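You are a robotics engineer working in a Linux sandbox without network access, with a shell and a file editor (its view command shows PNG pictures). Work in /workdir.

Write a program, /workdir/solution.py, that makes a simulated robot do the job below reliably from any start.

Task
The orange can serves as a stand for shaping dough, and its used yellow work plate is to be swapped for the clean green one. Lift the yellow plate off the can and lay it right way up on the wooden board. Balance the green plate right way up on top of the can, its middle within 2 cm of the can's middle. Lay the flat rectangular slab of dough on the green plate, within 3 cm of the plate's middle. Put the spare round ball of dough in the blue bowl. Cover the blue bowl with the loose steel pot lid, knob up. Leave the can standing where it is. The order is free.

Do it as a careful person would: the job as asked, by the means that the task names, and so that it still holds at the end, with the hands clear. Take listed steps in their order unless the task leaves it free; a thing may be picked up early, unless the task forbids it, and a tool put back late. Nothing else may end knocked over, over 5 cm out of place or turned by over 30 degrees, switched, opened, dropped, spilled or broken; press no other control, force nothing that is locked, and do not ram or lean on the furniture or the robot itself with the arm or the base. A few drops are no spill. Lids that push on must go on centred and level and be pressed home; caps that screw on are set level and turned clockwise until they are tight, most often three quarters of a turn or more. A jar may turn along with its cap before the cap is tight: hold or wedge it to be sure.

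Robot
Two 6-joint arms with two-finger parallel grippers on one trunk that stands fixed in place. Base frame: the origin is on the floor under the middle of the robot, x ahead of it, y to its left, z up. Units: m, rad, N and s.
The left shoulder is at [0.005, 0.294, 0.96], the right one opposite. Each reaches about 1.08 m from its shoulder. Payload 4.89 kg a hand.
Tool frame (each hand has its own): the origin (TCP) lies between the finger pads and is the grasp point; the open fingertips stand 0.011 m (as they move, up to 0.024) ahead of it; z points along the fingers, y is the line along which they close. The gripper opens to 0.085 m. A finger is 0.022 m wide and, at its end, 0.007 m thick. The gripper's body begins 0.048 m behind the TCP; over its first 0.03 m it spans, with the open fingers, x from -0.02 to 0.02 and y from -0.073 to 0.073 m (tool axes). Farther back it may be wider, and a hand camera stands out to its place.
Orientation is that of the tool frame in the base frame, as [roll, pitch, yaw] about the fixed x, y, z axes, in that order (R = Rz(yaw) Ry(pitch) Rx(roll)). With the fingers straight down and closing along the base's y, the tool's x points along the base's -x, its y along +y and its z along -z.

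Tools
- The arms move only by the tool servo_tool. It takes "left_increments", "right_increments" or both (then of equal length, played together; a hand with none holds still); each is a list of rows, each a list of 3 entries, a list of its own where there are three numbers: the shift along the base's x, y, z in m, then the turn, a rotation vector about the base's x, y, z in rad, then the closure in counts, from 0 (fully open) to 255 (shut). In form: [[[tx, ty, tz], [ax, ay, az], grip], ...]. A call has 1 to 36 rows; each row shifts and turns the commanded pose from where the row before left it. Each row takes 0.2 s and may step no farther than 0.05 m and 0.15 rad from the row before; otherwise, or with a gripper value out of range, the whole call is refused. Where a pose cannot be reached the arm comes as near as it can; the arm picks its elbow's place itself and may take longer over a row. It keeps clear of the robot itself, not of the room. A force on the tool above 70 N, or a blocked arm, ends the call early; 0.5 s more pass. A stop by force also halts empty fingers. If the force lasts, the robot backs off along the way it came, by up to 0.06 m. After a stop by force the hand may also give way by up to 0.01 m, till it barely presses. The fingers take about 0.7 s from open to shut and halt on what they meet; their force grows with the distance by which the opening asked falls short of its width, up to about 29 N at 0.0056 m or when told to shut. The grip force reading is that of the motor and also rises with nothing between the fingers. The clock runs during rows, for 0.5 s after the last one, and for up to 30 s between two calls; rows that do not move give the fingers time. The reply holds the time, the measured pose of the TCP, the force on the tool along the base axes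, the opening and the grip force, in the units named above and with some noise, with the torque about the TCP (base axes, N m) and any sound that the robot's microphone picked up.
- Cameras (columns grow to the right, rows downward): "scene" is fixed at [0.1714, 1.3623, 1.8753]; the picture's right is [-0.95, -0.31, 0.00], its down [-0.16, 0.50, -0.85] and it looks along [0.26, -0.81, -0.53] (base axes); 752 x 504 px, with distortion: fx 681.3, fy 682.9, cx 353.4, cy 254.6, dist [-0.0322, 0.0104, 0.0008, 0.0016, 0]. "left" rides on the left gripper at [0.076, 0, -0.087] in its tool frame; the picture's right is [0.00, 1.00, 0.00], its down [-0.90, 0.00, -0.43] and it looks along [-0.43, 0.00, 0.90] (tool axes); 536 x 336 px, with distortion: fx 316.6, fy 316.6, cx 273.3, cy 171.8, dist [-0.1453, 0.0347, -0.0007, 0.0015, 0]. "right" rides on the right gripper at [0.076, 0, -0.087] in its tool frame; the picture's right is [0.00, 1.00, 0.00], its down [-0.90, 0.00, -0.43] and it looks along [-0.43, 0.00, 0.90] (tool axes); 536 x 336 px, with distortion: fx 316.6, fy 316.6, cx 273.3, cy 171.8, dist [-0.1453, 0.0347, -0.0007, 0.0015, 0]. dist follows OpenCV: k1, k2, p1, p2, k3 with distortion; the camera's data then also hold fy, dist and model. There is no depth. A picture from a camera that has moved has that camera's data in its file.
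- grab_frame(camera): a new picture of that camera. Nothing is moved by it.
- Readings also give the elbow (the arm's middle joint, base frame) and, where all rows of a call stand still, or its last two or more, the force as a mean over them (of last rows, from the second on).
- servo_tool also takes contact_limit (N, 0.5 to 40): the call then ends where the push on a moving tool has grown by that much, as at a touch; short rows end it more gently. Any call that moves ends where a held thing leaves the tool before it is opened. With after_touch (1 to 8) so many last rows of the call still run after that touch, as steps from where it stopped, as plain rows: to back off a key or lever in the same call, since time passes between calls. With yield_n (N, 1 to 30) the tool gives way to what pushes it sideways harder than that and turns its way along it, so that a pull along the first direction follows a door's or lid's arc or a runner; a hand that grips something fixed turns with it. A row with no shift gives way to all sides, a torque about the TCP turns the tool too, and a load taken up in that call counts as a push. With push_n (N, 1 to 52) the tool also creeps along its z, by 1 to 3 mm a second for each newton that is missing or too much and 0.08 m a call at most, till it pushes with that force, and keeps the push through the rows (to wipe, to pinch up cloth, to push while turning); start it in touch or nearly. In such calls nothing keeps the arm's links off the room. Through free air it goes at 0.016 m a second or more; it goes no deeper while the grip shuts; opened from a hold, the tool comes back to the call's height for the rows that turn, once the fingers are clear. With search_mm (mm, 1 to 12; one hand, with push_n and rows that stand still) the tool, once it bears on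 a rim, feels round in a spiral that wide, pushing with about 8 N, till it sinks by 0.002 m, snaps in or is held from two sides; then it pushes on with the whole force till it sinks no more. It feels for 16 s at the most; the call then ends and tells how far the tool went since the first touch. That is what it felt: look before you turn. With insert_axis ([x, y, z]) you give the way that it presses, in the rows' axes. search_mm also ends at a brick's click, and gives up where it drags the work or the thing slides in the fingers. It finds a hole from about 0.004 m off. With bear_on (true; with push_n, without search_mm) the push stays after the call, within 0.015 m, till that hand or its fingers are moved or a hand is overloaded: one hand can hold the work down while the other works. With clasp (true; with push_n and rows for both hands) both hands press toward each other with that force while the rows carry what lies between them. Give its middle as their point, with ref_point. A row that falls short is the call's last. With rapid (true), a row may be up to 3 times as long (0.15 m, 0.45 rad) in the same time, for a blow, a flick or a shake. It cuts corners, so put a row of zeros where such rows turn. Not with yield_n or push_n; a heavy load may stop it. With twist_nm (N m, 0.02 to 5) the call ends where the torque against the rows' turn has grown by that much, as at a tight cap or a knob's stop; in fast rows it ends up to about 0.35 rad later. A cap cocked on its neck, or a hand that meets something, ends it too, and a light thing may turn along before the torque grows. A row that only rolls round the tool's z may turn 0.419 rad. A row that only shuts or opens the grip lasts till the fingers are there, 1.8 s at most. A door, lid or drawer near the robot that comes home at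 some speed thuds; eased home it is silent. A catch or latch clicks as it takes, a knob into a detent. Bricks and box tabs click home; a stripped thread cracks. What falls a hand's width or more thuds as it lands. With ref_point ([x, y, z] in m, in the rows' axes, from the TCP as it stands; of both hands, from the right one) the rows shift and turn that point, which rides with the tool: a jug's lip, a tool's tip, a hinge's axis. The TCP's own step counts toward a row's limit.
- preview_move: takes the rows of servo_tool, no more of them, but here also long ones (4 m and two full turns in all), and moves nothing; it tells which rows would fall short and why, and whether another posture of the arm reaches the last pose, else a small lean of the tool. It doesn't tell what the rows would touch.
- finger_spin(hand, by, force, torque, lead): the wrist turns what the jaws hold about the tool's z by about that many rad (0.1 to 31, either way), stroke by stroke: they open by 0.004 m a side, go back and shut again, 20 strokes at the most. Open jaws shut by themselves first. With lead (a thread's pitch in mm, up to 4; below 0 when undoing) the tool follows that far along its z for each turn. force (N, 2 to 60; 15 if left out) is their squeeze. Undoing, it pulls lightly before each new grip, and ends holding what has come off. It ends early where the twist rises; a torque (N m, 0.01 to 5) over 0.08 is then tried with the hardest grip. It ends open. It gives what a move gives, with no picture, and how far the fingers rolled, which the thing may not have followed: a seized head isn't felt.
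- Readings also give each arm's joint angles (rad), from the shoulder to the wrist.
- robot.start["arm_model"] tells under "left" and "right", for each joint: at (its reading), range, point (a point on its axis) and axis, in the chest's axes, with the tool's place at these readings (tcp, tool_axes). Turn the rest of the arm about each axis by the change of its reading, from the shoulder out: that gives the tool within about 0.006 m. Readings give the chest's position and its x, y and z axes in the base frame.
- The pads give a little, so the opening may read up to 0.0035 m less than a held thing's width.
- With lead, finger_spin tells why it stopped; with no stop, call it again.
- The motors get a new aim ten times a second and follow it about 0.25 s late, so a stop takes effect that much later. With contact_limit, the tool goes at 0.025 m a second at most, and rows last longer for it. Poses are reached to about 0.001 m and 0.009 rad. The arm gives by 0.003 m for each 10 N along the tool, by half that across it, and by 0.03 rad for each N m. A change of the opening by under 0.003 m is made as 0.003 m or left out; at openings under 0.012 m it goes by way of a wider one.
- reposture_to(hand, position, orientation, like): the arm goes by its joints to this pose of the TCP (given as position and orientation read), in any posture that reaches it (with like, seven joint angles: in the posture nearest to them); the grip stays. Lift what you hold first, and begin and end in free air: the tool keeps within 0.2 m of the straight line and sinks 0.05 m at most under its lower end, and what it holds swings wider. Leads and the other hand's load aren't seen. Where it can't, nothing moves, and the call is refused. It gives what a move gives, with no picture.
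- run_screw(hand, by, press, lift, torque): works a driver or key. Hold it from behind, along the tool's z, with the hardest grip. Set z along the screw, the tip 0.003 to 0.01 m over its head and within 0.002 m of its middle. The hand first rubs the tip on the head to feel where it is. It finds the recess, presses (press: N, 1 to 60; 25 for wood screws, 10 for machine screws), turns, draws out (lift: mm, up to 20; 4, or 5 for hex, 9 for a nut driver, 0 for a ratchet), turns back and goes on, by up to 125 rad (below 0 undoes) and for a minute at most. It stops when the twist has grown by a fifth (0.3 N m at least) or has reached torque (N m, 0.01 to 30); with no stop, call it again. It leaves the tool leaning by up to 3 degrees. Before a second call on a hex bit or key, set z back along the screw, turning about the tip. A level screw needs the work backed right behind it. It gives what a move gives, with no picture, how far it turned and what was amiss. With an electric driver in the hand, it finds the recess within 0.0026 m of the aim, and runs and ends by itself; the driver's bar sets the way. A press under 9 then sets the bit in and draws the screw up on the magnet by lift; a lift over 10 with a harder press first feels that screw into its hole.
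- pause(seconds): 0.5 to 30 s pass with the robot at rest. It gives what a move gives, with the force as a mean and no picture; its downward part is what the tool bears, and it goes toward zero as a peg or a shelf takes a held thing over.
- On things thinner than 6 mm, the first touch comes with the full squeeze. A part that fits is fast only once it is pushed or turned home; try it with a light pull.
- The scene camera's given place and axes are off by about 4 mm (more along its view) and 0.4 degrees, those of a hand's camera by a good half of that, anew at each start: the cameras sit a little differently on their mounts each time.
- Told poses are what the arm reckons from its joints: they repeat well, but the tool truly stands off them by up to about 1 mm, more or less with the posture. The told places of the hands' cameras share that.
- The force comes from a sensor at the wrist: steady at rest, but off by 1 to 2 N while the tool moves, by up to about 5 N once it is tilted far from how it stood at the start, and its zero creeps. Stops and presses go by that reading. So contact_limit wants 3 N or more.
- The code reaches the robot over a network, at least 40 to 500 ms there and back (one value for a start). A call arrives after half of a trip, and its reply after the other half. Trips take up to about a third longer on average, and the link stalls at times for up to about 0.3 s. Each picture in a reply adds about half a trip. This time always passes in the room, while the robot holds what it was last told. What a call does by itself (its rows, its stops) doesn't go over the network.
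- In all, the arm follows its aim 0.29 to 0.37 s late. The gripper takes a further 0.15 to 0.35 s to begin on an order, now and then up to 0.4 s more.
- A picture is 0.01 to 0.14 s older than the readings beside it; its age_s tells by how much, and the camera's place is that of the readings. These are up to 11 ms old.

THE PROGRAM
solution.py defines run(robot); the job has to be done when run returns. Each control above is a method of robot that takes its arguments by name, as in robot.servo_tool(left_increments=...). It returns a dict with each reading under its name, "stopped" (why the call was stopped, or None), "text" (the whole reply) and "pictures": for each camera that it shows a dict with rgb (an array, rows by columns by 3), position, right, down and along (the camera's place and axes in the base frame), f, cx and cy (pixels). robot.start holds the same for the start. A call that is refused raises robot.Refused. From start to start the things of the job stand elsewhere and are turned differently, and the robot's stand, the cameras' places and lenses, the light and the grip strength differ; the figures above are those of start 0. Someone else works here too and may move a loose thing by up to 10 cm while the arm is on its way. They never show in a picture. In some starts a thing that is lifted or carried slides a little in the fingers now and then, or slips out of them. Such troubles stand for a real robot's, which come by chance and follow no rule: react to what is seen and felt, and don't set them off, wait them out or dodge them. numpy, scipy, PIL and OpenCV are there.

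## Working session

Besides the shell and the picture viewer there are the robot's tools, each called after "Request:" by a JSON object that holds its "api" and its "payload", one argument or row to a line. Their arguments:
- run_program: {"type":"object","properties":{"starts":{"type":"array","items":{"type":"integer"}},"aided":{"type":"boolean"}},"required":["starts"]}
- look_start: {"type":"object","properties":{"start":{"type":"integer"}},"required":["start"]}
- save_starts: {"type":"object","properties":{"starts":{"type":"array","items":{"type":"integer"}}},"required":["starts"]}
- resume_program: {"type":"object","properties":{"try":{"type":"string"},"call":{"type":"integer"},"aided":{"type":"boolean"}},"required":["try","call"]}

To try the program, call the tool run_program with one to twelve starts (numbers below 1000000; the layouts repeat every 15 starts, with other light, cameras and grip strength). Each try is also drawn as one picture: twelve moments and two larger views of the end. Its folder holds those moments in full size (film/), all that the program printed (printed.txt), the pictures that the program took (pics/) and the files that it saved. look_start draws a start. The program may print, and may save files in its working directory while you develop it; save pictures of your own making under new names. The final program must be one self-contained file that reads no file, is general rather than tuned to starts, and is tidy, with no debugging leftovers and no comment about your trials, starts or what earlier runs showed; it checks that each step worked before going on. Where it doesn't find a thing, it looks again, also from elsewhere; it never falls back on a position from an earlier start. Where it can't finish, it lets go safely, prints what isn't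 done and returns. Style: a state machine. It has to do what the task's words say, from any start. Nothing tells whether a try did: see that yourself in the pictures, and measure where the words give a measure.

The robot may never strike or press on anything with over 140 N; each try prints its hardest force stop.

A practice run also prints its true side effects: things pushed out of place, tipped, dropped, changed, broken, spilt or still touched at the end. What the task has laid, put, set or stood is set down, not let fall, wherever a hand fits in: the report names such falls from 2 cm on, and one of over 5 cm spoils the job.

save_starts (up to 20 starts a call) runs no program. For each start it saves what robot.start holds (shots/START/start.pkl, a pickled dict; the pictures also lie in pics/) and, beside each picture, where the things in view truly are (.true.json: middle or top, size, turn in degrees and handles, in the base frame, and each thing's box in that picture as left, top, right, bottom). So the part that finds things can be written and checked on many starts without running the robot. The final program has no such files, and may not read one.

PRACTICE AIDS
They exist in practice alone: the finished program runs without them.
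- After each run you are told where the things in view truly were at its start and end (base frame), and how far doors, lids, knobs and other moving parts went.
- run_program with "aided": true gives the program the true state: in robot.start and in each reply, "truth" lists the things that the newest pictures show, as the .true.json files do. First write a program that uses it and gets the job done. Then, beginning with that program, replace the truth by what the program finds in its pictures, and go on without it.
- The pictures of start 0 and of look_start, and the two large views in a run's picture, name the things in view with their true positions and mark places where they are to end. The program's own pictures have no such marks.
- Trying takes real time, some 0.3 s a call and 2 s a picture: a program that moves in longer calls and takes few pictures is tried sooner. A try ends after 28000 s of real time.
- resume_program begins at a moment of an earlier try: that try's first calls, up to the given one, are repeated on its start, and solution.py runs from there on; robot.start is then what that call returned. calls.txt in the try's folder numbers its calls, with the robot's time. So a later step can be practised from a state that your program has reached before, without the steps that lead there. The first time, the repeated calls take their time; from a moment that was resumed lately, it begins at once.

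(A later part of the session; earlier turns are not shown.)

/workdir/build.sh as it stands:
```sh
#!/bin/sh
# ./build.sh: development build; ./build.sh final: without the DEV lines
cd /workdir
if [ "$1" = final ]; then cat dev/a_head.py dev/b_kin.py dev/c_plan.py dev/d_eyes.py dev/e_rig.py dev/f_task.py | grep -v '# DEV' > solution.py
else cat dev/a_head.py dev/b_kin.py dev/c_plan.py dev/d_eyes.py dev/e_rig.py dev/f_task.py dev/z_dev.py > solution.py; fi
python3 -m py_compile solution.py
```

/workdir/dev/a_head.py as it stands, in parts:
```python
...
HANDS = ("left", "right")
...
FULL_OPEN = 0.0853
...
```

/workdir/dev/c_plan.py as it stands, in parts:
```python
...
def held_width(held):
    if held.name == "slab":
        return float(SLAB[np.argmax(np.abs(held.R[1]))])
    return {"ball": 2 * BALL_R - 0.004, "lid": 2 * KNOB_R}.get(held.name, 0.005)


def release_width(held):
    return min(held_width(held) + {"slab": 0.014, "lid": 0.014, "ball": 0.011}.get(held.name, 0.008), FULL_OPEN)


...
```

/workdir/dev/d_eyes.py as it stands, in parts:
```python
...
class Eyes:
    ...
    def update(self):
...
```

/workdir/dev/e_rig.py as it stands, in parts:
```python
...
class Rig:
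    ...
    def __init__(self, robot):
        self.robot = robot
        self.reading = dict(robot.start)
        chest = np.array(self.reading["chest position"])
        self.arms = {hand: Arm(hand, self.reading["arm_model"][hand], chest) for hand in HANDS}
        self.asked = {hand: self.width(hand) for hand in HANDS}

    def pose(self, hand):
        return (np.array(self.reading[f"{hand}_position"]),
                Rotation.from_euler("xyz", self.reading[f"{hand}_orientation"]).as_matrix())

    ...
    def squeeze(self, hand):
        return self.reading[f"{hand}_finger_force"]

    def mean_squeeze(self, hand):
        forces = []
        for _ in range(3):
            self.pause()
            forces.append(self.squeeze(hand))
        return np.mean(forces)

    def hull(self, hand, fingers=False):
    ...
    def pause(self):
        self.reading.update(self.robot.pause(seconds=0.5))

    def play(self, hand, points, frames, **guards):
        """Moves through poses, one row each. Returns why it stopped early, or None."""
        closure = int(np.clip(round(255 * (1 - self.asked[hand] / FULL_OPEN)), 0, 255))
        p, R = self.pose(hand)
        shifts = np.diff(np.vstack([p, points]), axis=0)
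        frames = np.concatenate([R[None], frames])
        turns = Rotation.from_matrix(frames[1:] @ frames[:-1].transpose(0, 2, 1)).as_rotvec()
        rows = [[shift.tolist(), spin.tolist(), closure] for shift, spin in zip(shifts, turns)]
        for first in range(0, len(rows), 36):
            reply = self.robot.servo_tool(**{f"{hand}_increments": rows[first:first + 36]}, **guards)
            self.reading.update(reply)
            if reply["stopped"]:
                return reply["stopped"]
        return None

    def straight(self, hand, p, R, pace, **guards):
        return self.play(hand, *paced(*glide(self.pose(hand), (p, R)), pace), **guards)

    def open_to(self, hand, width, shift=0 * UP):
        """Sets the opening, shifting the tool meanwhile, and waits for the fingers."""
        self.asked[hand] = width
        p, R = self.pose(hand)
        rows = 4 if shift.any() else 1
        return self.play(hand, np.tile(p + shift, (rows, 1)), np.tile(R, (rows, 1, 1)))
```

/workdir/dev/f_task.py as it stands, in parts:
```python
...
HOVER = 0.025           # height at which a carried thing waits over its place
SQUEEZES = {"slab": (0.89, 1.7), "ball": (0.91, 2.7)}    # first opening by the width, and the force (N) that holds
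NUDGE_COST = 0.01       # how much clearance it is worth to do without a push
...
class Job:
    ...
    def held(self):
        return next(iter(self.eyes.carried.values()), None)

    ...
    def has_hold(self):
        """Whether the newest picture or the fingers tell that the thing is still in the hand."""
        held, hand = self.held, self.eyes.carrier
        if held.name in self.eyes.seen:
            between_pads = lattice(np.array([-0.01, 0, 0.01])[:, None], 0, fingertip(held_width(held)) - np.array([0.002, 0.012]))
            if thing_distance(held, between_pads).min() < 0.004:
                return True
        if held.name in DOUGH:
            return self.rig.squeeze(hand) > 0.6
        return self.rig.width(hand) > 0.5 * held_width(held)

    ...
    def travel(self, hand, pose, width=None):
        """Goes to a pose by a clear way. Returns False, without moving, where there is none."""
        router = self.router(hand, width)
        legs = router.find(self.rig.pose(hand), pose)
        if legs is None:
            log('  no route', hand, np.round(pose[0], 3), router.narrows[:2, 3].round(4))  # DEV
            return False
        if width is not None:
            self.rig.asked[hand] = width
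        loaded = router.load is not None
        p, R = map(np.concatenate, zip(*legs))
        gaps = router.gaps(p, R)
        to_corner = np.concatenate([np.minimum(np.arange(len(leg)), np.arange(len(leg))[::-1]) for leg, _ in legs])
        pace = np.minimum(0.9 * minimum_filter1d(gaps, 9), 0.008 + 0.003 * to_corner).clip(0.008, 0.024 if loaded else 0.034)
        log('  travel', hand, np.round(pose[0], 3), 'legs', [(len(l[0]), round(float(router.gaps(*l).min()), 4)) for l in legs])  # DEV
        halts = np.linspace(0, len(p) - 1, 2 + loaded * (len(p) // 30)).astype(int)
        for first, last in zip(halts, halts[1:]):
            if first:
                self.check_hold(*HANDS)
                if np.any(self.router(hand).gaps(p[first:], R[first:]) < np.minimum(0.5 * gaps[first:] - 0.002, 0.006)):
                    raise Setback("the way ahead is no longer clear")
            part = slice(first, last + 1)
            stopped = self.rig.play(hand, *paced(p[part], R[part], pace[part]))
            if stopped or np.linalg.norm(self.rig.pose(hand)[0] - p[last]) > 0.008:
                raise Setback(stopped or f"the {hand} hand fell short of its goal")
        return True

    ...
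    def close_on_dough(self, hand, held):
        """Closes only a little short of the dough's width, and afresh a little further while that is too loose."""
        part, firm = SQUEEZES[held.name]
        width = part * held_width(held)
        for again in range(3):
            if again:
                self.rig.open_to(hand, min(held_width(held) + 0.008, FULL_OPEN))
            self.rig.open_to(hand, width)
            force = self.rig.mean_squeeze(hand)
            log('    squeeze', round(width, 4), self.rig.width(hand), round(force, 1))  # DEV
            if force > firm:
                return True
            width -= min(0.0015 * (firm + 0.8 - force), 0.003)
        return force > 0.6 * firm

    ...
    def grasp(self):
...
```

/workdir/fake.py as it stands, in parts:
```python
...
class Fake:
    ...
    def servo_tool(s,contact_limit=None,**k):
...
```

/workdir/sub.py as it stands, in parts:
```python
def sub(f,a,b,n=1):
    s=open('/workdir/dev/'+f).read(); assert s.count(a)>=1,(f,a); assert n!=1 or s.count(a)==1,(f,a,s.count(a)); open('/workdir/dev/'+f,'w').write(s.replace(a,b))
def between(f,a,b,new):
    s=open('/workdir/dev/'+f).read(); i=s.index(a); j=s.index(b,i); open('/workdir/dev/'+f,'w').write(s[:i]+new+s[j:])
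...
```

Request:
{"api": "run_program", "payload": {
  "starts": [7,4,8,13,10,105,107,9],
  "aided": true
}}

```text
start 7: the program ran to its end; ended at 236 s after 155 calls; force stops 0; side effects: none; picture: runs/030_start7/film.png
truly, at the start (base frame, m): fruit plate middle [0.73, -0.02, 1.026], turned -90.0 degrees; wooden board middle [0.71, 0.2, 0.908], turned 0.0 degrees; bread plate middle [0.7, -0.25, 0.964], turned -90.0 degrees; peach can middle [0.73, -0.02, 0.957], turned -90.0 degrees; dough slab middle [0.839, -0.173, 0.909], turned -92.0 degrees; dough ball middle [0.907, -0.127, 0.917], turned -91.0 degrees; soup bowl middle [0.7, -0.25, 0.931], turned -90.0 degrees; pot lid middle [0.895, 0.04, 0.922], turned -90.0 degrees; oven function knob middle [0.541, -0.577, 1.18], turned to 0.0 degrees (shut 0.0, open 120.0); strainer middle [0.75, -0.423, 1.291], turned -90.0 degrees; silicone pot grip middle [0.5, -0.542, 1.051], turned -90.0 degrees; silicone pot grip middle [0.5, -0.625, 1.051], turned -90.0 degrees; microwave door middle [0.478, -0.686, 1.391], turned to 0.0 degrees (shut 0.0, open 100.0)
truly, at the end (base frame, m): fruit plate middle [0.73, -0.02, 1.026], turned -90.0 degrees; wooden board middle [0.71, 0.2, 0.908], turned 0.0 degrees; bread plate middle [0.7, -0.25, 0.964], turned -90.0 degrees; peach can middle [0.73, -0.02, 0.957], turned -90.0 degrees; dough slab middle [0.843, -0.174, 0.909], turned -92.0 degrees; dough ball middle [0.907, -0.131, 0.917], turned -94.0 degrees; soup bowl middle [0.7, -0.25, 0.931], turned -90.0 degrees; pot lid middle [0.895, 0.04, 0.922], turned -90.0 degrees; silicone pot grip middle [0.5, -0.542, 1.051], turned -90.0 degrees; oven function knob middle [0.541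, -0.577, 1.18], turned to 0.0 degrees (shut 0.0, open 120.0)
truly, parts that move: oven function knob turns from 0 (shut) to 120 (open) degrees: 0 at the start, 0 to 0 on the way, 0 at the end; microwave door turns from 0 (shut) to 100 (open) degrees: 0 at the start, 0 to 0 on the way, 0 at the end; utensil unit top drawer slides from 0 (shut) to 430 (open) mm: 0 at the start, 0 to 0 on the way, 0 at the end; utensil unit second drawer slides from 0 (shut) to 430 (open) mm: 0 at the start, 0 to 0 on the way, 0 at the end

start 4: the program ran to its end; ended at 221 s after 153 calls; force stops 0; side effects: none; picture: runs/030_start4/film.png
truly, at the start (base frame, m): fruit plate middle [0.68, -0.07, 1.026], turned -90.0 degrees; wooden board middle [0.603, 0.166, 0.908], turned 2.0 degrees; bread plate middle [0.65, -0.3, 0.964], turned -90.0 degrees; peach can middle [0.68, -0.07, 0.957], turned -90.0 degrees; dough slab middle [0.778, -0.235, 0.909], turned -1.0 degrees; dough ball middle [0.857, -0.177, 0.917], turned -91.0 degrees; soup bowl middle [0.65, -0.3, 0.931], turned -90.0 degrees; pot lid middle [0.845, -0.01, 0.922], turned -90.0 degrees; strainer middle [0.7, -0.473, 1.291], turned -90.0 degrees; oven function knob middle [0.491, -0.628, 1.18], turned to 0.0 degrees (shut 0.0, open 120.0); silicone pot grip middle [0.45, -0.593, 1.051], turned -90.0 degrees; silicone pot grip middle [0.45, -0.676, 1.051], turned -90.0 degrees; tea strainer middle [0.87, -0.485, 1.279], turned -90.0 degrees
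truly, at the end (base frame, m): fruit plate middle [0.68, -0.07, 1.026], turned -90.0 degrees; wooden board middle [0.603, 0.166, 0.908], turned 2.0 degrees; bread plate middle [0.65, -0.3, 0.964], turned -90.0 degrees; peach can middle [0.68, -0.07, 0.957], turned -90.0 degrees; dough slab middle [0.776, -0.237, 0.909], turned 0.0 degrees; dough ball middle [0.833, -0.156, 0.915], turned 167.0 degrees; soup bowl middle [0.65, -0.3, 0.931], turned -90.0 degrees; pot lid middle [0.845, -0.01, 0.922], turned -90.0 degrees; strainer middle [0.7, -0.473, 1.291], turned -90.0 degrees; silicone pot grip middle [0.45, -0.593, 1.051], turned -90.0 degrees; oven function knob middle [0.491, -0.628, 1.18], turned to 0.0 degrees (shut 0.0, open 120.0)
truly, parts that move: oven function knob turns from 0 (shut) to 120 (open) degrees: 0 at the start, 0 to 0 on the way, 0 at the end; utensil unit top drawer slides from 0 (shut) to 430 (open) mm: 0 at the start, 0 to 0 on the way, 0 at the end

start 8: the program ran to its end; ended at 205 s after 152 calls; force stops 0; side effects: none; picture: runs/030_start8/film.png
truly, at the start (base frame, m): fruit plate middle [0.73, -0.02, 1.026], turned -90.0 degrees; wooden board middle [0.71, 0.2, 0.908], turned 0.0 degrees; bread plate middle [0.7, -0.25, 0.964], turned -90.0 degrees; peach can middle [0.73, -0.02, 0.957], turned -90.0 degrees; dough slab middle [0.861, -0.278, 0.909], turned 92.0 degrees; dough ball middle [0.907, -0.127, 0.917], turned -91.0 degrees; soup bowl middle [0.7, -0.25, 0.931], turned -90.0 degrees; pot lid middle [0.895, 0.04, 0.922], turned -90.0 degrees; strainer middle [0.75, -0.423, 1.291], turned -90.0 degrees; oven function knob middle [0.541, -0.578, 1.18], turned to 0.0 degrees (shut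 0.0, open 120.0); silicone pot grip middle [0.5, -0.543, 1.051], turned -90.0 degrees; silicone pot grip middle [0.5, -0.626, 1.051], turned -90.0 degrees
truly, at the end (base frame, m): fruit plate middle [0.73, -0.02, 1.026], turned -90.0 degrees; wooden board middle [0.71, 0.2, 0.908], turned 0.0 degrees; bread plate middle [0.7, -0.25, 0.964], turned -90.0 degrees; peach can middle [0.73, -0.02, 0.957], turned -90.0 degrees; dough slab middle [0.853, -0.271, 0.909], turned 90.0 degrees; dough ball middle [0.907, -0.122, 0.917], turned -94.0 degrees; soup bowl middle [0.7, -0.25, 0.931], turned -90.0 degrees; pot lid middle [0.895, 0.04, 0.922], turned -90.0 degrees; silicone pot grip middle [0.5, -0.543, 1.051], turned -90.0 degrees; oven function knob middle [0.541, -0.578, 1.18], turned to 0.0 degrees (shut 0.0, open 120.0)
truly, parts that move: oven function knob turns from 0 (shut) to 120 (open) degrees: 0 at the start, 0 to 0 on the way, 0 at the end; utensil unit top drawer slides from 0 (shut) to 430 (open) mm: 0 at the start, 0 to 0 on the way, 0 at the end

start 13: the program ran to its end; ended at 149 s after 87 calls; force stops 0; side effects: none; picture: runs/030_start13/film.png
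truly, at the start (base frame, m): fruit plate middle [0.68, 0.03, 1.026], turned -90.0 degrees; wooden board middle [0.597, 0.214, 0.908], turned -1.0 degrees; bread plate middle [0.65, -0.2, 0.964], turned -90.0 degrees; peach can middle [0.68, 0.03, 0.957], turned -90.0 degrees; dough slab middle [0.694, -0.335, 0.909], turned 20.0 degrees; dough ball middle [0.857, -0.077, 0.917], turned -91.0 degrees; soup bowl middle [0.65, -0.2, 0.931], turned -90.0 degrees; pot lid middle [0.845, 0.09, 0.922], turned -90.0 degrees; silicone pot grip middle [0.45, -0.493, 1.051], turned -90.0 degrees; strainer middle [0.7, -0.373, 1.291], turned -90.0 degrees; silicone pot grip middle [0.45, -0.576, 1.051], turned -90.0 degrees
truly, at the end (base frame, m): fruit plate middle [0.68, 0.03, 1.026], turned -90.0 degrees; wooden board middle [0.597, 0.214, 0.908], turned -1.0 degrees; bread plate middle [0.65, -0.2, 0.964], turned -90.0 degrees; peach can middle [0.68, 0.03, 0.957], turned -90.0 degrees; dough slab middle [0.694, -0.335, 0.909], turned 20.0 degrees; dough ball middle [0.848, -0.079, 0.917], turned -99.0 degrees; soup bowl middle [0.65, -0.2, 0.931], turned -90.0 degrees; pot lid middle [0.845, 0.09, 0.922], turned -90.0 degrees; oven function knob middle [0.491, -0.528, 1.18], turned to 0.0 degrees (shut 0.0, open 120.0); silicone pot grip middle [0.45, -0.493, 1.051], turned -90.0 degrees; strainer middle [0.7, -0.373, 1.291], turned -90.0 degrees; silicone pot grip middle [0.45, -0.576, 1.051], turned -90.0 degrees
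truly, parts that move: oven function knob turns from 0 (shut) to 120 (open) degrees: 0 at the start, 0 to 0 on the way, 0 at the end; utensil unit top drawer slides from 0 (shut) to 430 (open) mm: 0 at the start, 0 to 0 on the way, 0 at the end

start 10: the program ran to its end; ended at 219 s after 154 calls; force stops 0; side effects: none; picture: runs/030_start10/film.png
truly, at the start (base frame, m): fruit plate middle [0.63, -0.02, 1.026], turned -90.0 degrees; wooden board middle [0.576, 0.246, 0.908], turned 177.0 degrees; bread plate middle [0.6, -0.25, 0.964], turned -90.0 degrees; peach can middle [0.63, -0.02, 0.957], turned -90.0 degrees; dough slab middle [0.735, -0.216, 0.909], turned -158.0 degrees; dough ball middle [0.807, -0.127, 0.917], turned -91.0 degrees; soup bowl middle [0.6, -0.25, 0.931], turned -90.0 degrees; pot lid middle [0.795, 0.04, 0.922], turned -90.0 degrees; strainer middle [0.65, -0.423, 1.291], turned -90.0 degrees; oven function knob middle [0.441, -0.578, 1.18], turned to 0.0 degrees (shut 0.0, open 120.0); silicone pot grip middle [0.4, -0.543, 1.051], turned -90.0 degrees; silicone pot grip middle [0.4, -0.626, 1.051], turned -90.0 degrees
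truly, at the end (base frame, m): fruit plate middle [0.63, -0.02, 1.026], turned -90.0 degrees; wooden board middle [0.576, 0.246, 0.908], turned 177.0 degrees; bread plate middle [0.6, -0.25, 0.964], turned -90.0 degrees; peach can middle [0.63, -0.02, 0.957], turned -90.0 degrees; dough slab middle [0.736, -0.219, 0.909], turned -161.0 degrees; dough ball middle [0.789, -0.127, 0.917], turned -98.0 degrees; soup bowl middle [0.6, -0.25, 0.931], turned -90.0 degrees; pot lid middle [0.795, 0.04, 0.922], turned -90.0 degrees; strainer middle [0.65, -0.423, 1.291], turned -90.0 degrees; oven function knob middle [0.441, -0.578, 1.18], turned to 0.0 degrees (shut 0.0, open 120.0); silicone pot grip middle [0.4, -0.543, 1.051], turned -90.0 degrees
truly, parts that move: oven function knob turns from 0 (shut) to 120 (open) degrees: 0 at the start, 0 to 0 on the way, 0 at the end; microwave door turns from 0 (shut) to 100 (open) degrees: 0 at the start, 0 to 0 on the way, 0 at the end; utensil unit top drawer slides from 0 (shut) to 430 (open) mm: 0 at the start, 0 to 0 on the way, 0 at the end; utensil unit second drawer slides from 0 (shut) to 430 (open) mm: 0 at the start, 0 to 0 on the way, 0 at the end

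start 105: the program ran to its end; ended at 200 s after 153 calls; force stops 0; side effects: none; picture: runs/030_start105/film.png
truly, at the start (base frame, m): fruit plate middle [0.63, 0.03, 1.026], turned -90.0 degrees; wooden board middle [0.561, 0.227, 0.908], turned -95.0 degrees; bread plate middle [0.6, -0.2, 0.964], turned -90.0 degrees; peach can middle [0.63, 0.03, 0.957], turned -90.0 degrees; dough slab middle [0.753, -0.23, 0.909], turned 95.0 degrees; dough ball middle [0.807, -0.077, 0.917], turned -91.0 degrees; soup bowl middle [0.6, -0.2, 0.931], turned -90.0 degrees; pot lid middle [0.795, 0.09, 0.922], turned -90.0 degrees; strainer middle [0.65, -0.373, 1.291], turned -90.0 degrees; silicone pot grip middle [0.4, -0.493, 1.051], turned -90.0 degrees; silicone pot grip middle [0.4, -0.576, 1.051], turned -90.0 degrees; microwave door middle [0.378, -0.636, 1.391], turned to 0.0 degrees (shut 0.0, open 100.0); tea strainer middle [0.82, -0.385, 1.279], turned -90.0 degrees; spatula middle [0.883, 0.236, 1.039], turned -126.0 degrees
truly, at the end (base frame, m): fruit plate middle [0.63, 0.03, 1.026], turned -90.0 degrees; wooden board middle [0.561, 0.227, 0.908], turned -95.0 degrees; bread plate middle [0.6, -0.2, 0.964], turned -90.0 degrees; peach can middle [0.63, 0.03, 0.957], turned -90.0 degrees; dough slab middle [0.749, -0.228, 0.909], turned 89.0 degrees; dough ball middle [0.806, -0.074, 0.917], turned -104.0 degrees; soup bowl middle [0.6, -0.2, 0.931], turned -90.0 degrees; pot lid middle [0.795, 0.09, 0.922], turned -90.0 degrees; strainer middle [0.65, -0.373, 1.291], turned -90.0 degrees; oven function knob middle [0.441, -0.528, 1.18], turned to 0.0 degrees (shut 0.0, open 120.0); silicone pot grip middle [0.4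, -0.493, 1.051], turned -90.0 degrees; silicone pot grip middle [0.4, -0.576, 1.051], turned -90.0 degrees
truly, parts that move: microwave door turns from 0 (shut) to 100 (open) degrees: 0 at the start, 0 to 0 on the way, 0 at the end; oven function knob turns from 0 (shut) to 120 (open) degrees: 0 at the start, 0 to 0 on the way, 0 at the end; utensil unit top drawer slides from 0 (shut) to 430 (open) mm: 0 at the start, 0 to 0 on the way, 0 at the end

start 107: the program ran to its end; ended at 141 s after 86 calls; force stops 0; side effects: none; picture: runs/030_start107/film.png
truly, at the start (base frame, m): fruit plate middle [0.73, -0.02, 1.026], turned -90.0 degrees; wooden board middle [0.71, 0.2, 0.908], turned 0.0 degrees; bread plate middle [0.7, -0.25, 0.964], turned -90.0 degrees; peach can middle [0.73, -0.02, 0.957], turned -90.0 degrees; dough slab middle [0.793, -0.122, 0.909], turned -155.0 degrees; dough ball middle [0.907, -0.127, 0.917], turned -91.0 degrees; soup bowl middle [0.7, -0.25, 0.931], turned -90.0 degrees; pot lid middle [0.895, 0.04, 0.922], turned -90.0 degrees; oven function knob middle [0.541, -0.577, 1.18], turned to 0.0 degrees (shut 0.0, open 120.0); silicone pot grip middle [0.5, -0.542, 1.051], turned -90.0 degrees; strainer middle [0.75, -0.423, 1.291], turned -90.0 degrees; silicone pot grip middle [0.5, -0.625, 1.051], turned -90.0 degrees
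truly, at the end (base frame, m): fruit plate middle [0.73, -0.02, 1.026], turned -90.0 degrees; wooden board middle [0.71, 0.2, 0.908], turned 0.0 degrees; bread plate middle [0.7, -0.25, 0.964], turned -90.0 degrees; peach can middle [0.73, -0.02, 0.957], turned -90.0 degrees; dough slab middle [0.793, -0.122, 0.909], turned -155.0 degrees; dough ball middle [0.906, -0.131, 0.917], turned -94.0 degrees; soup bowl middle [0.7, -0.25, 0.931], turned -90.0 degrees; pot lid middle [0.895, 0.04, 0.922], turned -90.0 degrees; silicone pot grip middle [0.5, -0.542, 1.051], turned -90.0 degrees; oven function knob middle [0.541, -0.577, 1.18], turned to 0.0 degrees (shut 0.0, open 120.0)
truly, parts that move: oven function knob turns from 0 (shut) to 120 (open) degrees: 0 at the start, 0 to 0 on the way, 0 at the end; utensil unit top drawer slides from 0 (shut) to 430 (open) mm: 0 at the start, 0 to 0 on the way, 0 at the end

start 9: the program ran to its end; ended at 139 s after 85 calls; force stops 0; side effects: none; picture: runs/030_start9/film.png
truly, at the start (base frame, m): fruit plate middle [0.68, -0.07, 1.026], turned -90.0 degrees; wooden board middle [0.66, 0.15, 0.908], turned 0.0 degrees; bread plate middle [0.65, -0.3, 0.964], turned -90.0 degrees; peach can middle [0.68, -0.07, 0.957], turned -90.0 degrees; dough slab middle [0.73, -0.175, 0.909], turned -1.0 degrees; dough ball middle [0.857, -0.177, 0.917], turned -91.0 degrees; soup bowl middle [0.65, -0.3, 0.931], turned -90.0 degrees; pot lid middle [0.845, -0.01, 0.922], turned -90.0 degrees; strainer middle [0.7, -0.473, 1.291], turned -90.0 degrees; oven function knob middle [0.491, -0.628, 1.18], turned to 0.0 degrees (shut 0.0, open 120.0); silicone pot grip middle [0.45, -0.592,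 1.051], turned -90.0 degrees; silicone pot grip middle [0.45, -0.676, 1.051], turned -90.0 degrees; microwave door middle [0.428, -0.736, 1.391], turned to 0.0 degrees (shut 0.0, open 100.0)
truly, at the end (base frame, m): fruit plate middle [0.68, -0.07, 1.026], turned -90.0 degrees; wooden board middle [0.66, 0.15, 0.908], turned 0.0 degrees; bread plate middle [0.65, -0.3, 0.964], turned -90.0 degrees; peach can middle [0.68, -0.07, 0.957], turned -90.0 degrees; dough slab middle [0.73, -0.175, 0.909], turned -1.0 degrees; dough ball middle [0.859, -0.176, 0.917], turned -88.0 degrees; soup bowl middle [0.65, -0.3, 0.931], turned -90.0 degrees; pot lid middle [0.845, -0.01, 0.922], turned -90.0 degrees; strainer middle [0.7, -0.473, 1.291], turned -90.0 degrees; silicone pot grip middle [0.45, -0.592, 1.051], turned -90.0 degrees; oven function knob middle [0.491, -0.628, 1.18], turned to 0.0 degrees (shut 0.0, open 120.0)
truly, parts that move: oven function knob turns from 0 (shut) to 120 (open) degrees: 0 at the start, 0 to 0 on the way, 0 at the end; microwave door turns from 0 (shut) to 100 (open) degrees: 0 at the start, 0 to 0 on the way, 0 at the end; utensil unit top drawer slides from 0 (shut) to 430 (open) mm: 0 at the start, 0 to 0 on the way, 0 at the end
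```

```bash
cd /workdir && for s in 7 4 8 13 10 105 107 9; do grep '^R' runs/030_start$s/log.txt | sed "s/^R/$s/"; done
```

```text
7 ball n11 dir 120 lean 15 ask 52.5 52.4/0.0 > 52.4/0.1 | 0.1 0.2 0.0 0.1 0.0 0.1 0.1 w 52.0 sank 20 tilt 13
7 ball n17 dir 138 lean 10 ask 51.0 51.2/0.9! > 51.6/0.7 | 1.0 0.9 1.0 0.9 0.6 1.1 1.2 w 51.6 sank 0 tilt 14
7 ball n23 dir  70 lean 15 ask 49.5 50.4/2.3 > 50.4/2.0 | 1.4 1.1 0.9 1.2 1.1 1.0 1.5 w 49.9 sank 7 tilt 42
7 slab n31 dir 178 lean  7 ask 47.5 46.8/1.5 > 46.4/0.8 | 1.2 0.9 0.7 0.5 0.6 0.6 1.2 w 46.4 sank 1 tilt 0
7 slab n37 dir 178 lean  7 ask 46.3 46.8/1.3! > 46.4/0.9 | 0.8 0.6 0.4 0.5 0.7 1.5 0.6 w 46.4 sank 1 tilt 0
7 slab n43 dir 178 lean  7 ask 45.0 43.7/2.9 > 43.7/2.5 | 2.2 1.9 2.1 2.1 2.1 1.4 1.9 w 43.7 sank 1 tilt 1
4 ball n11 dir  40 lean 15 ask 52.5 52.9/1.6 > 52.9/0.9 | 0.6! 0.1 0.0 0.0 0.1 0.0 0.1 w 51.8 sank 22 tilt 160
4 ball n17 dir  41 lean  0 ask 51.0 51.5/1.9! > 51.5/2.2 | 1.2 1.9 1.7 1.4 1.7 2.0 1.8 w 51.5 sank 0 tilt 161
4 ball n23 dir 101 lean  0 ask 49.5 50.0/2.5 > 50.4/2.8 | 2.3 1.8 2.3 2.5 2.1 1.6 1.4 w 50.0 sank 0 tilt 165
4 slab n31 dir 178 lean  3 ask 47.5 46.8/1.2 > 46.8/1.4 | 0.8 0.8 0.0 0.0 0.0 0.2 0.1 w 46.4 sank 20 tilt 0
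4 slab n37 dir 178 lean  4 ask 46.3 45.4/1.8 > 45.4/2.1 | 1.2 1.8 1.7 1.6 1.3 1.8 1.2 w 44.6 sank 2 tilt 3
4 slab n43 dir 179 lean  4 ask 45.0 45.7/1.7 > 45.7/2.2 | 1.4 0.5 1.7 1.3 1.5 1.1 1.3 w 45.7 sank 3 tilt 4
8 ball n11 dir 110 lean 14 ask 52.5 52.4/0.5 > 52.4/0.5 | 0.3 0.0 0.4 0.0 0.0 0.0 0.2 w 52.4 sank 20 tilt 13
8 ball n17 dir 148 lean 10 ask 51.0 51.2/2.0 > 51.2/2.6 | 2.0 1.6 2.2 2.2 1.5 2.0 1.5 w 50.8 sank 2 tilt 17
8 ball n23 dir 132 lean  7 ask 49.5 55.6/1.4! > 50.0/1.6 | 0.1 0.0 0.1 0.0 0.0 0.0 0.1 w 49.1 sank 20 tilt 13
8 slab n31 dir 177 lean 37 ask 47.5 47.6/1.0 > 48.0/0.9 | 0.9! 0.1 0.1 0.1 0.0 0.0 0.0 w 47.6 sank 20 tilt 0
8 slab n37 dir 176 lean 37 ask 46.3 46.3/1.3! > 46.3/0.6 | 1.6 0.0 0.0 0.0 0.1 0.1 0.1 w 46.1 sank 20 tilt 0
8 slab n43 dir 177 lean 37 ask 45.0 45.6/1.5 > 45.6/1.5 | 1.0! 1.4 0.8 0.5 1.1 1.0 0.9 w 45.2 sank 3 tilt 3
13 ball n11 dir 100 lean  7 ask 52.5 52.9/1.7 > 53.3/1.8 | 0.1 0.0 0.0 0.0 0.0 0.1 0.0 w 52.2 sank 20 tilt 13
13 ball n17 dir  29 lean  0 ask 51.0 52.5/2.7! > 50.7/4.2 | 2.1 1.4 2.0 1.7 2.6 2.3 2.2 w 50.7 sank 2 tilt 11
13 ball n23 dir   0 lean  0 ask 49.5 50.7/3.7 > 50.7/2.6 | 2.8 2.4 2.6 2.8 2.8 2.9 2.5 w 50.7 sank 2 tilt 12
13 slab none
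10 ball n11 dir  89 lean 14 ask 52.5 53.3/2.0 > 53.3/1.9 | 0.5 0.0 0.0 0.0 0.1 0.1 0.0 w 52.0 sank 20 tilt 13
10 ball n17 dir 130 lean  7 ask 51.0 47.5/16.4 > 51.1/1.0 | 0.4 0.9 0.7 0.9 1.1 1.1 1.5 w 50.8 sank 0 tilt 14
10 ball n23 dir   7 lean  0 ask 49.5 49.1/5.3 > 49.1/5.4 | 4.9 4.8 5.0 4.3 5.1 4.4 4.5 w 48.8 sank 2 tilt 13
10 slab n31 dir 177 lean 15 ask 47.5 48.1/1.4 > 48.1/0.9 | 0.8 0.9 1.0 0.8 0.7 0.4 0.4 w 47.5 sank 4 tilt 4
10 slab n37 dir 177 lean 15 ask 46.3 46.4/1.9 > 46.4/2.0 | 1.4 2.1 1.6 1.5 1.6 1.6 1.0 w 46.4 sank 0 tilt 1
10 slab n43 dir 178 lean 15 ask 45.0 45.5/1.2! > 45.5/1.3 | 0.9 0.9 1.8 0.9 1.1 0.8 0.7 w 45.2 sank 2 tilt 4
105 ball n11 dir 110 lean 15 ask 52.5 52.4/0.6 > 52.4/0.2 | 0.0 0.1 0.2 0.1 0.1 0.1 0.0 w 52.4 sank 20 tilt 13
105 ball n17 dir 155 lean 10 ask 51.0 52.0/1.7 > 52.0/1.9 | 1.0 1.4 1.8 1.3 2.0 1.5 1.8 w 51.6 sank 1 tilt 14
105 ball n23 dir 116 lean  7 ask 49.5 49.9/1.0 > 49.6/0.9 | 0.4! 0.0 2.1 0.1 0.1 0.1 0.1 w 49.2 sank 20 tilt 13
105 slab n31 dir 174 lean 30 ask 47.5 48.0/1.1 > 48.0/1.3 | 1.0! 0.0 0.0 0.0 0.1 0.1 0.0 w 47.3 sank 20 tilt 0
105 slab n37 dir 176 lean 30 ask 46.3 47.3/1.9 > 47.3/1.7 | 1.7 1.9 1.8 2.1 1.8 1.6 2.0 w 46.8 sank 2 tilt 14
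105 slab n43 dir 176 lean 30 ask 45.0 46.4/2.5 > 46.4/2.2 | 2.4 2.0 2.3 2.3 2.2 1.8 2.0 w 46.0 sank 4 tilt 18
107 ball n11 dir 120 lean 15 ask 52.5 52.4/0.3 > 52.4/0.5 | 0.5 0.0 0.1 0.0 0.1 0.2 0.0 w 52.4 sank 20 tilt 13
107 ball n17 dir  90 lean  7 ask 51.0 51.6/2.9 > 51.6/2.5 | 1.9 2.1 1.5 1.6 1.6 2.5 2.6 w 51.6 sank 0 tilt 13
107 ball n23 dir 102 lean  7 ask 49.5 50.8/3.0 > 50.8/3.3 | 2.4 1.8 2.3 2.6 2.3 2.5 2.0 w 50.4 sank 1 tilt 13
107 slab none
9 ball n11 dir 160 lean  0 ask 52.5 52.8/0.8 > 52.8/0.9 | 0.1! 0.0 0.1 0.1 0.1 0.0 0.1 w 52.1 sank 20 tilt 13
9 ball n17 dir  77 lean  0 ask 51.0 50.9/2.4 > 50.9/2.1 | 2.3 1.8 1.4 1.6 1.5 1.5 2.2 w 50.9 sank 0 tilt 13
9 ball n23 dir   7 lean  0 ask 49.5 50.9/3.4 > 50.9/3.6 | 2.6 3.1 2.8 2.9 3.1 3.0 3.0 w 50.4 sank 1 tilt 13
9 slab none
```

```bash
cd /workdir && cat > tmp3.py <<'EOF'
from sub import *
sub(E,'''        self.asked = {hand: self.width(hand) for hand in HANDS}
''','''        self.asked = {hand: self.width(hand) for hand in HANDS}
        self.cradling = set()    # hands that keep whatever opening they have, since any correction is a jolt
''')
sub(E,'''    def mean_squeeze(self, hand):
        forces = []
        for _ in range(3):
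            self.pause()
            forces.append(self.squeeze(hand))
        return np.mean(forces)
''','''    def steady_squeeze(self, hand):
        forces = []
        for _ in range(4):
            self.pause()
            forces.append(self.squeeze(hand))
        return np.median(forces)
''')
between(E,'''    def play(self''','''    def straight(self''','''    def ask(self, hand, width):
        """Sets the opening for the moves to come."""
        self.asked[hand] = width
        self.cradling.discard(hand)

    def play(self, hand, points, frames, **guards):
        """Moves through poses, one row each. Returns why it stopped early, or None."""
        p, R = self.pose(hand)
        shifts = np.diff(np.vstack([p, points]), axis=0)
        frames = np.concatenate([R[None], frames])
        turns = Rotation.from_matrix(frames[1:] @ frames[:-1].transpose(0, 2, 1)).as_rotvec()
        for first in range(0, len(shifts), 36):
            width = self.width(hand) if hand in self.cradling else self.asked[hand]
            closure = int(np.clip(round(255 * (1 - width / FULL_OPEN)), 0, 255))
            rows = [[shift.tolist(), spin.tolist(), closure] for shift, spin in zip(shifts[first:first + 36], turns[first:])]
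            reply = self.robot.servo_tool(**{f"{hand}_increments": rows}, **guards)
            self.reading.update(reply)
            if reply["stopped"]:
                return reply["stopped"]
        return None

''')
sub(E,'''waits for the fingers."""
        self.asked[hand] = width
''','''waits for the fingers."""
        self.ask(hand, width)
''')
sub(F,'''            self.rig.asked[hand] = width
''','''            self.rig.ask(hand, width)
''')
sub(F,'"ball": (0.91, 2.7)}','"ball": (0.97, 2.1)}')
sub(F,'''        width = part * held_width(held)
        for again in range(3):
            if again:
                self.rig.open_to(hand, min(held_width(held) + 0.008, FULL_OPEN))
            self.rig.open_to(hand, width)
            force = self.rig.mean_squeeze(hand)
''','''        width = part * held_width(held)
        firm += 0.3 * min(len(self.failed[held.name]), 2)
        for again in range(3):
            if again:
                self.rig.open_to(hand, release_width(held))
            self.rig.open_to(hand, width)
            self.rig.cradling.add(hand)
            force = self.rig.steady_squeeze(hand)
''')
sub(F,'''        if held.name in self.eyes.seen:
''','''        if held.name in self.eyes.seen and np.linalg.norm(self.things[held.name].p - self.origin.p) > 0.006:
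''')
sub(F,'''            return self.rig.squeeze(hand) > 0.6
''','''            return self.rig.squeeze(hand) > 1.0 or self.rig.steady_squeeze(hand) > 0.4
''')
EOF
python3 tmp3.py && ./build.sh && cat sub.py && grep -n "def play" -A3 dev/e_rig.py | head
```

```text
def sub(f,a,b,n=1):
    s=open('/workdir/dev/'+f).read(); assert s.count(a)>=1,(f,a); assert n!=1 or s.count(a)==1,(f,a,s.count(a)); open('/workdir/dev/'+f,'w').write(s.replace(a,b))
def between(f,a,b,new):
    s=open('/workdir/dev/'+f).read(); i=s.index(a); j=s.index(b,i); open('/workdir/dev/'+f,'w').write(s[:i]+new+s[j:])
A,B,C,D,E,F,Z='a_head.py','b_kin.py','c_plan.py','d_eyes.py','e_rig.py','f_task.py','z_dev.py'
63:    def play(self, hand, points, frames, **guards):
64-        """Moves through poses, one row each. Returns why it stopped early, or None."""
65-        p, R = self.pose(hand)
66-        shifts = np.diff(np.vstack([p, points]), axis=0)
```

```bash
cd /workdir && python3 -c "
from sub import *
sub(F,'self.rig.open_to(hand, release_width(held))','self.rig.open_to(hand, float(self.plan.grasp.width))')" && ./build.sh && cp -r dev dev_bak3
```

```text
(no output)
```

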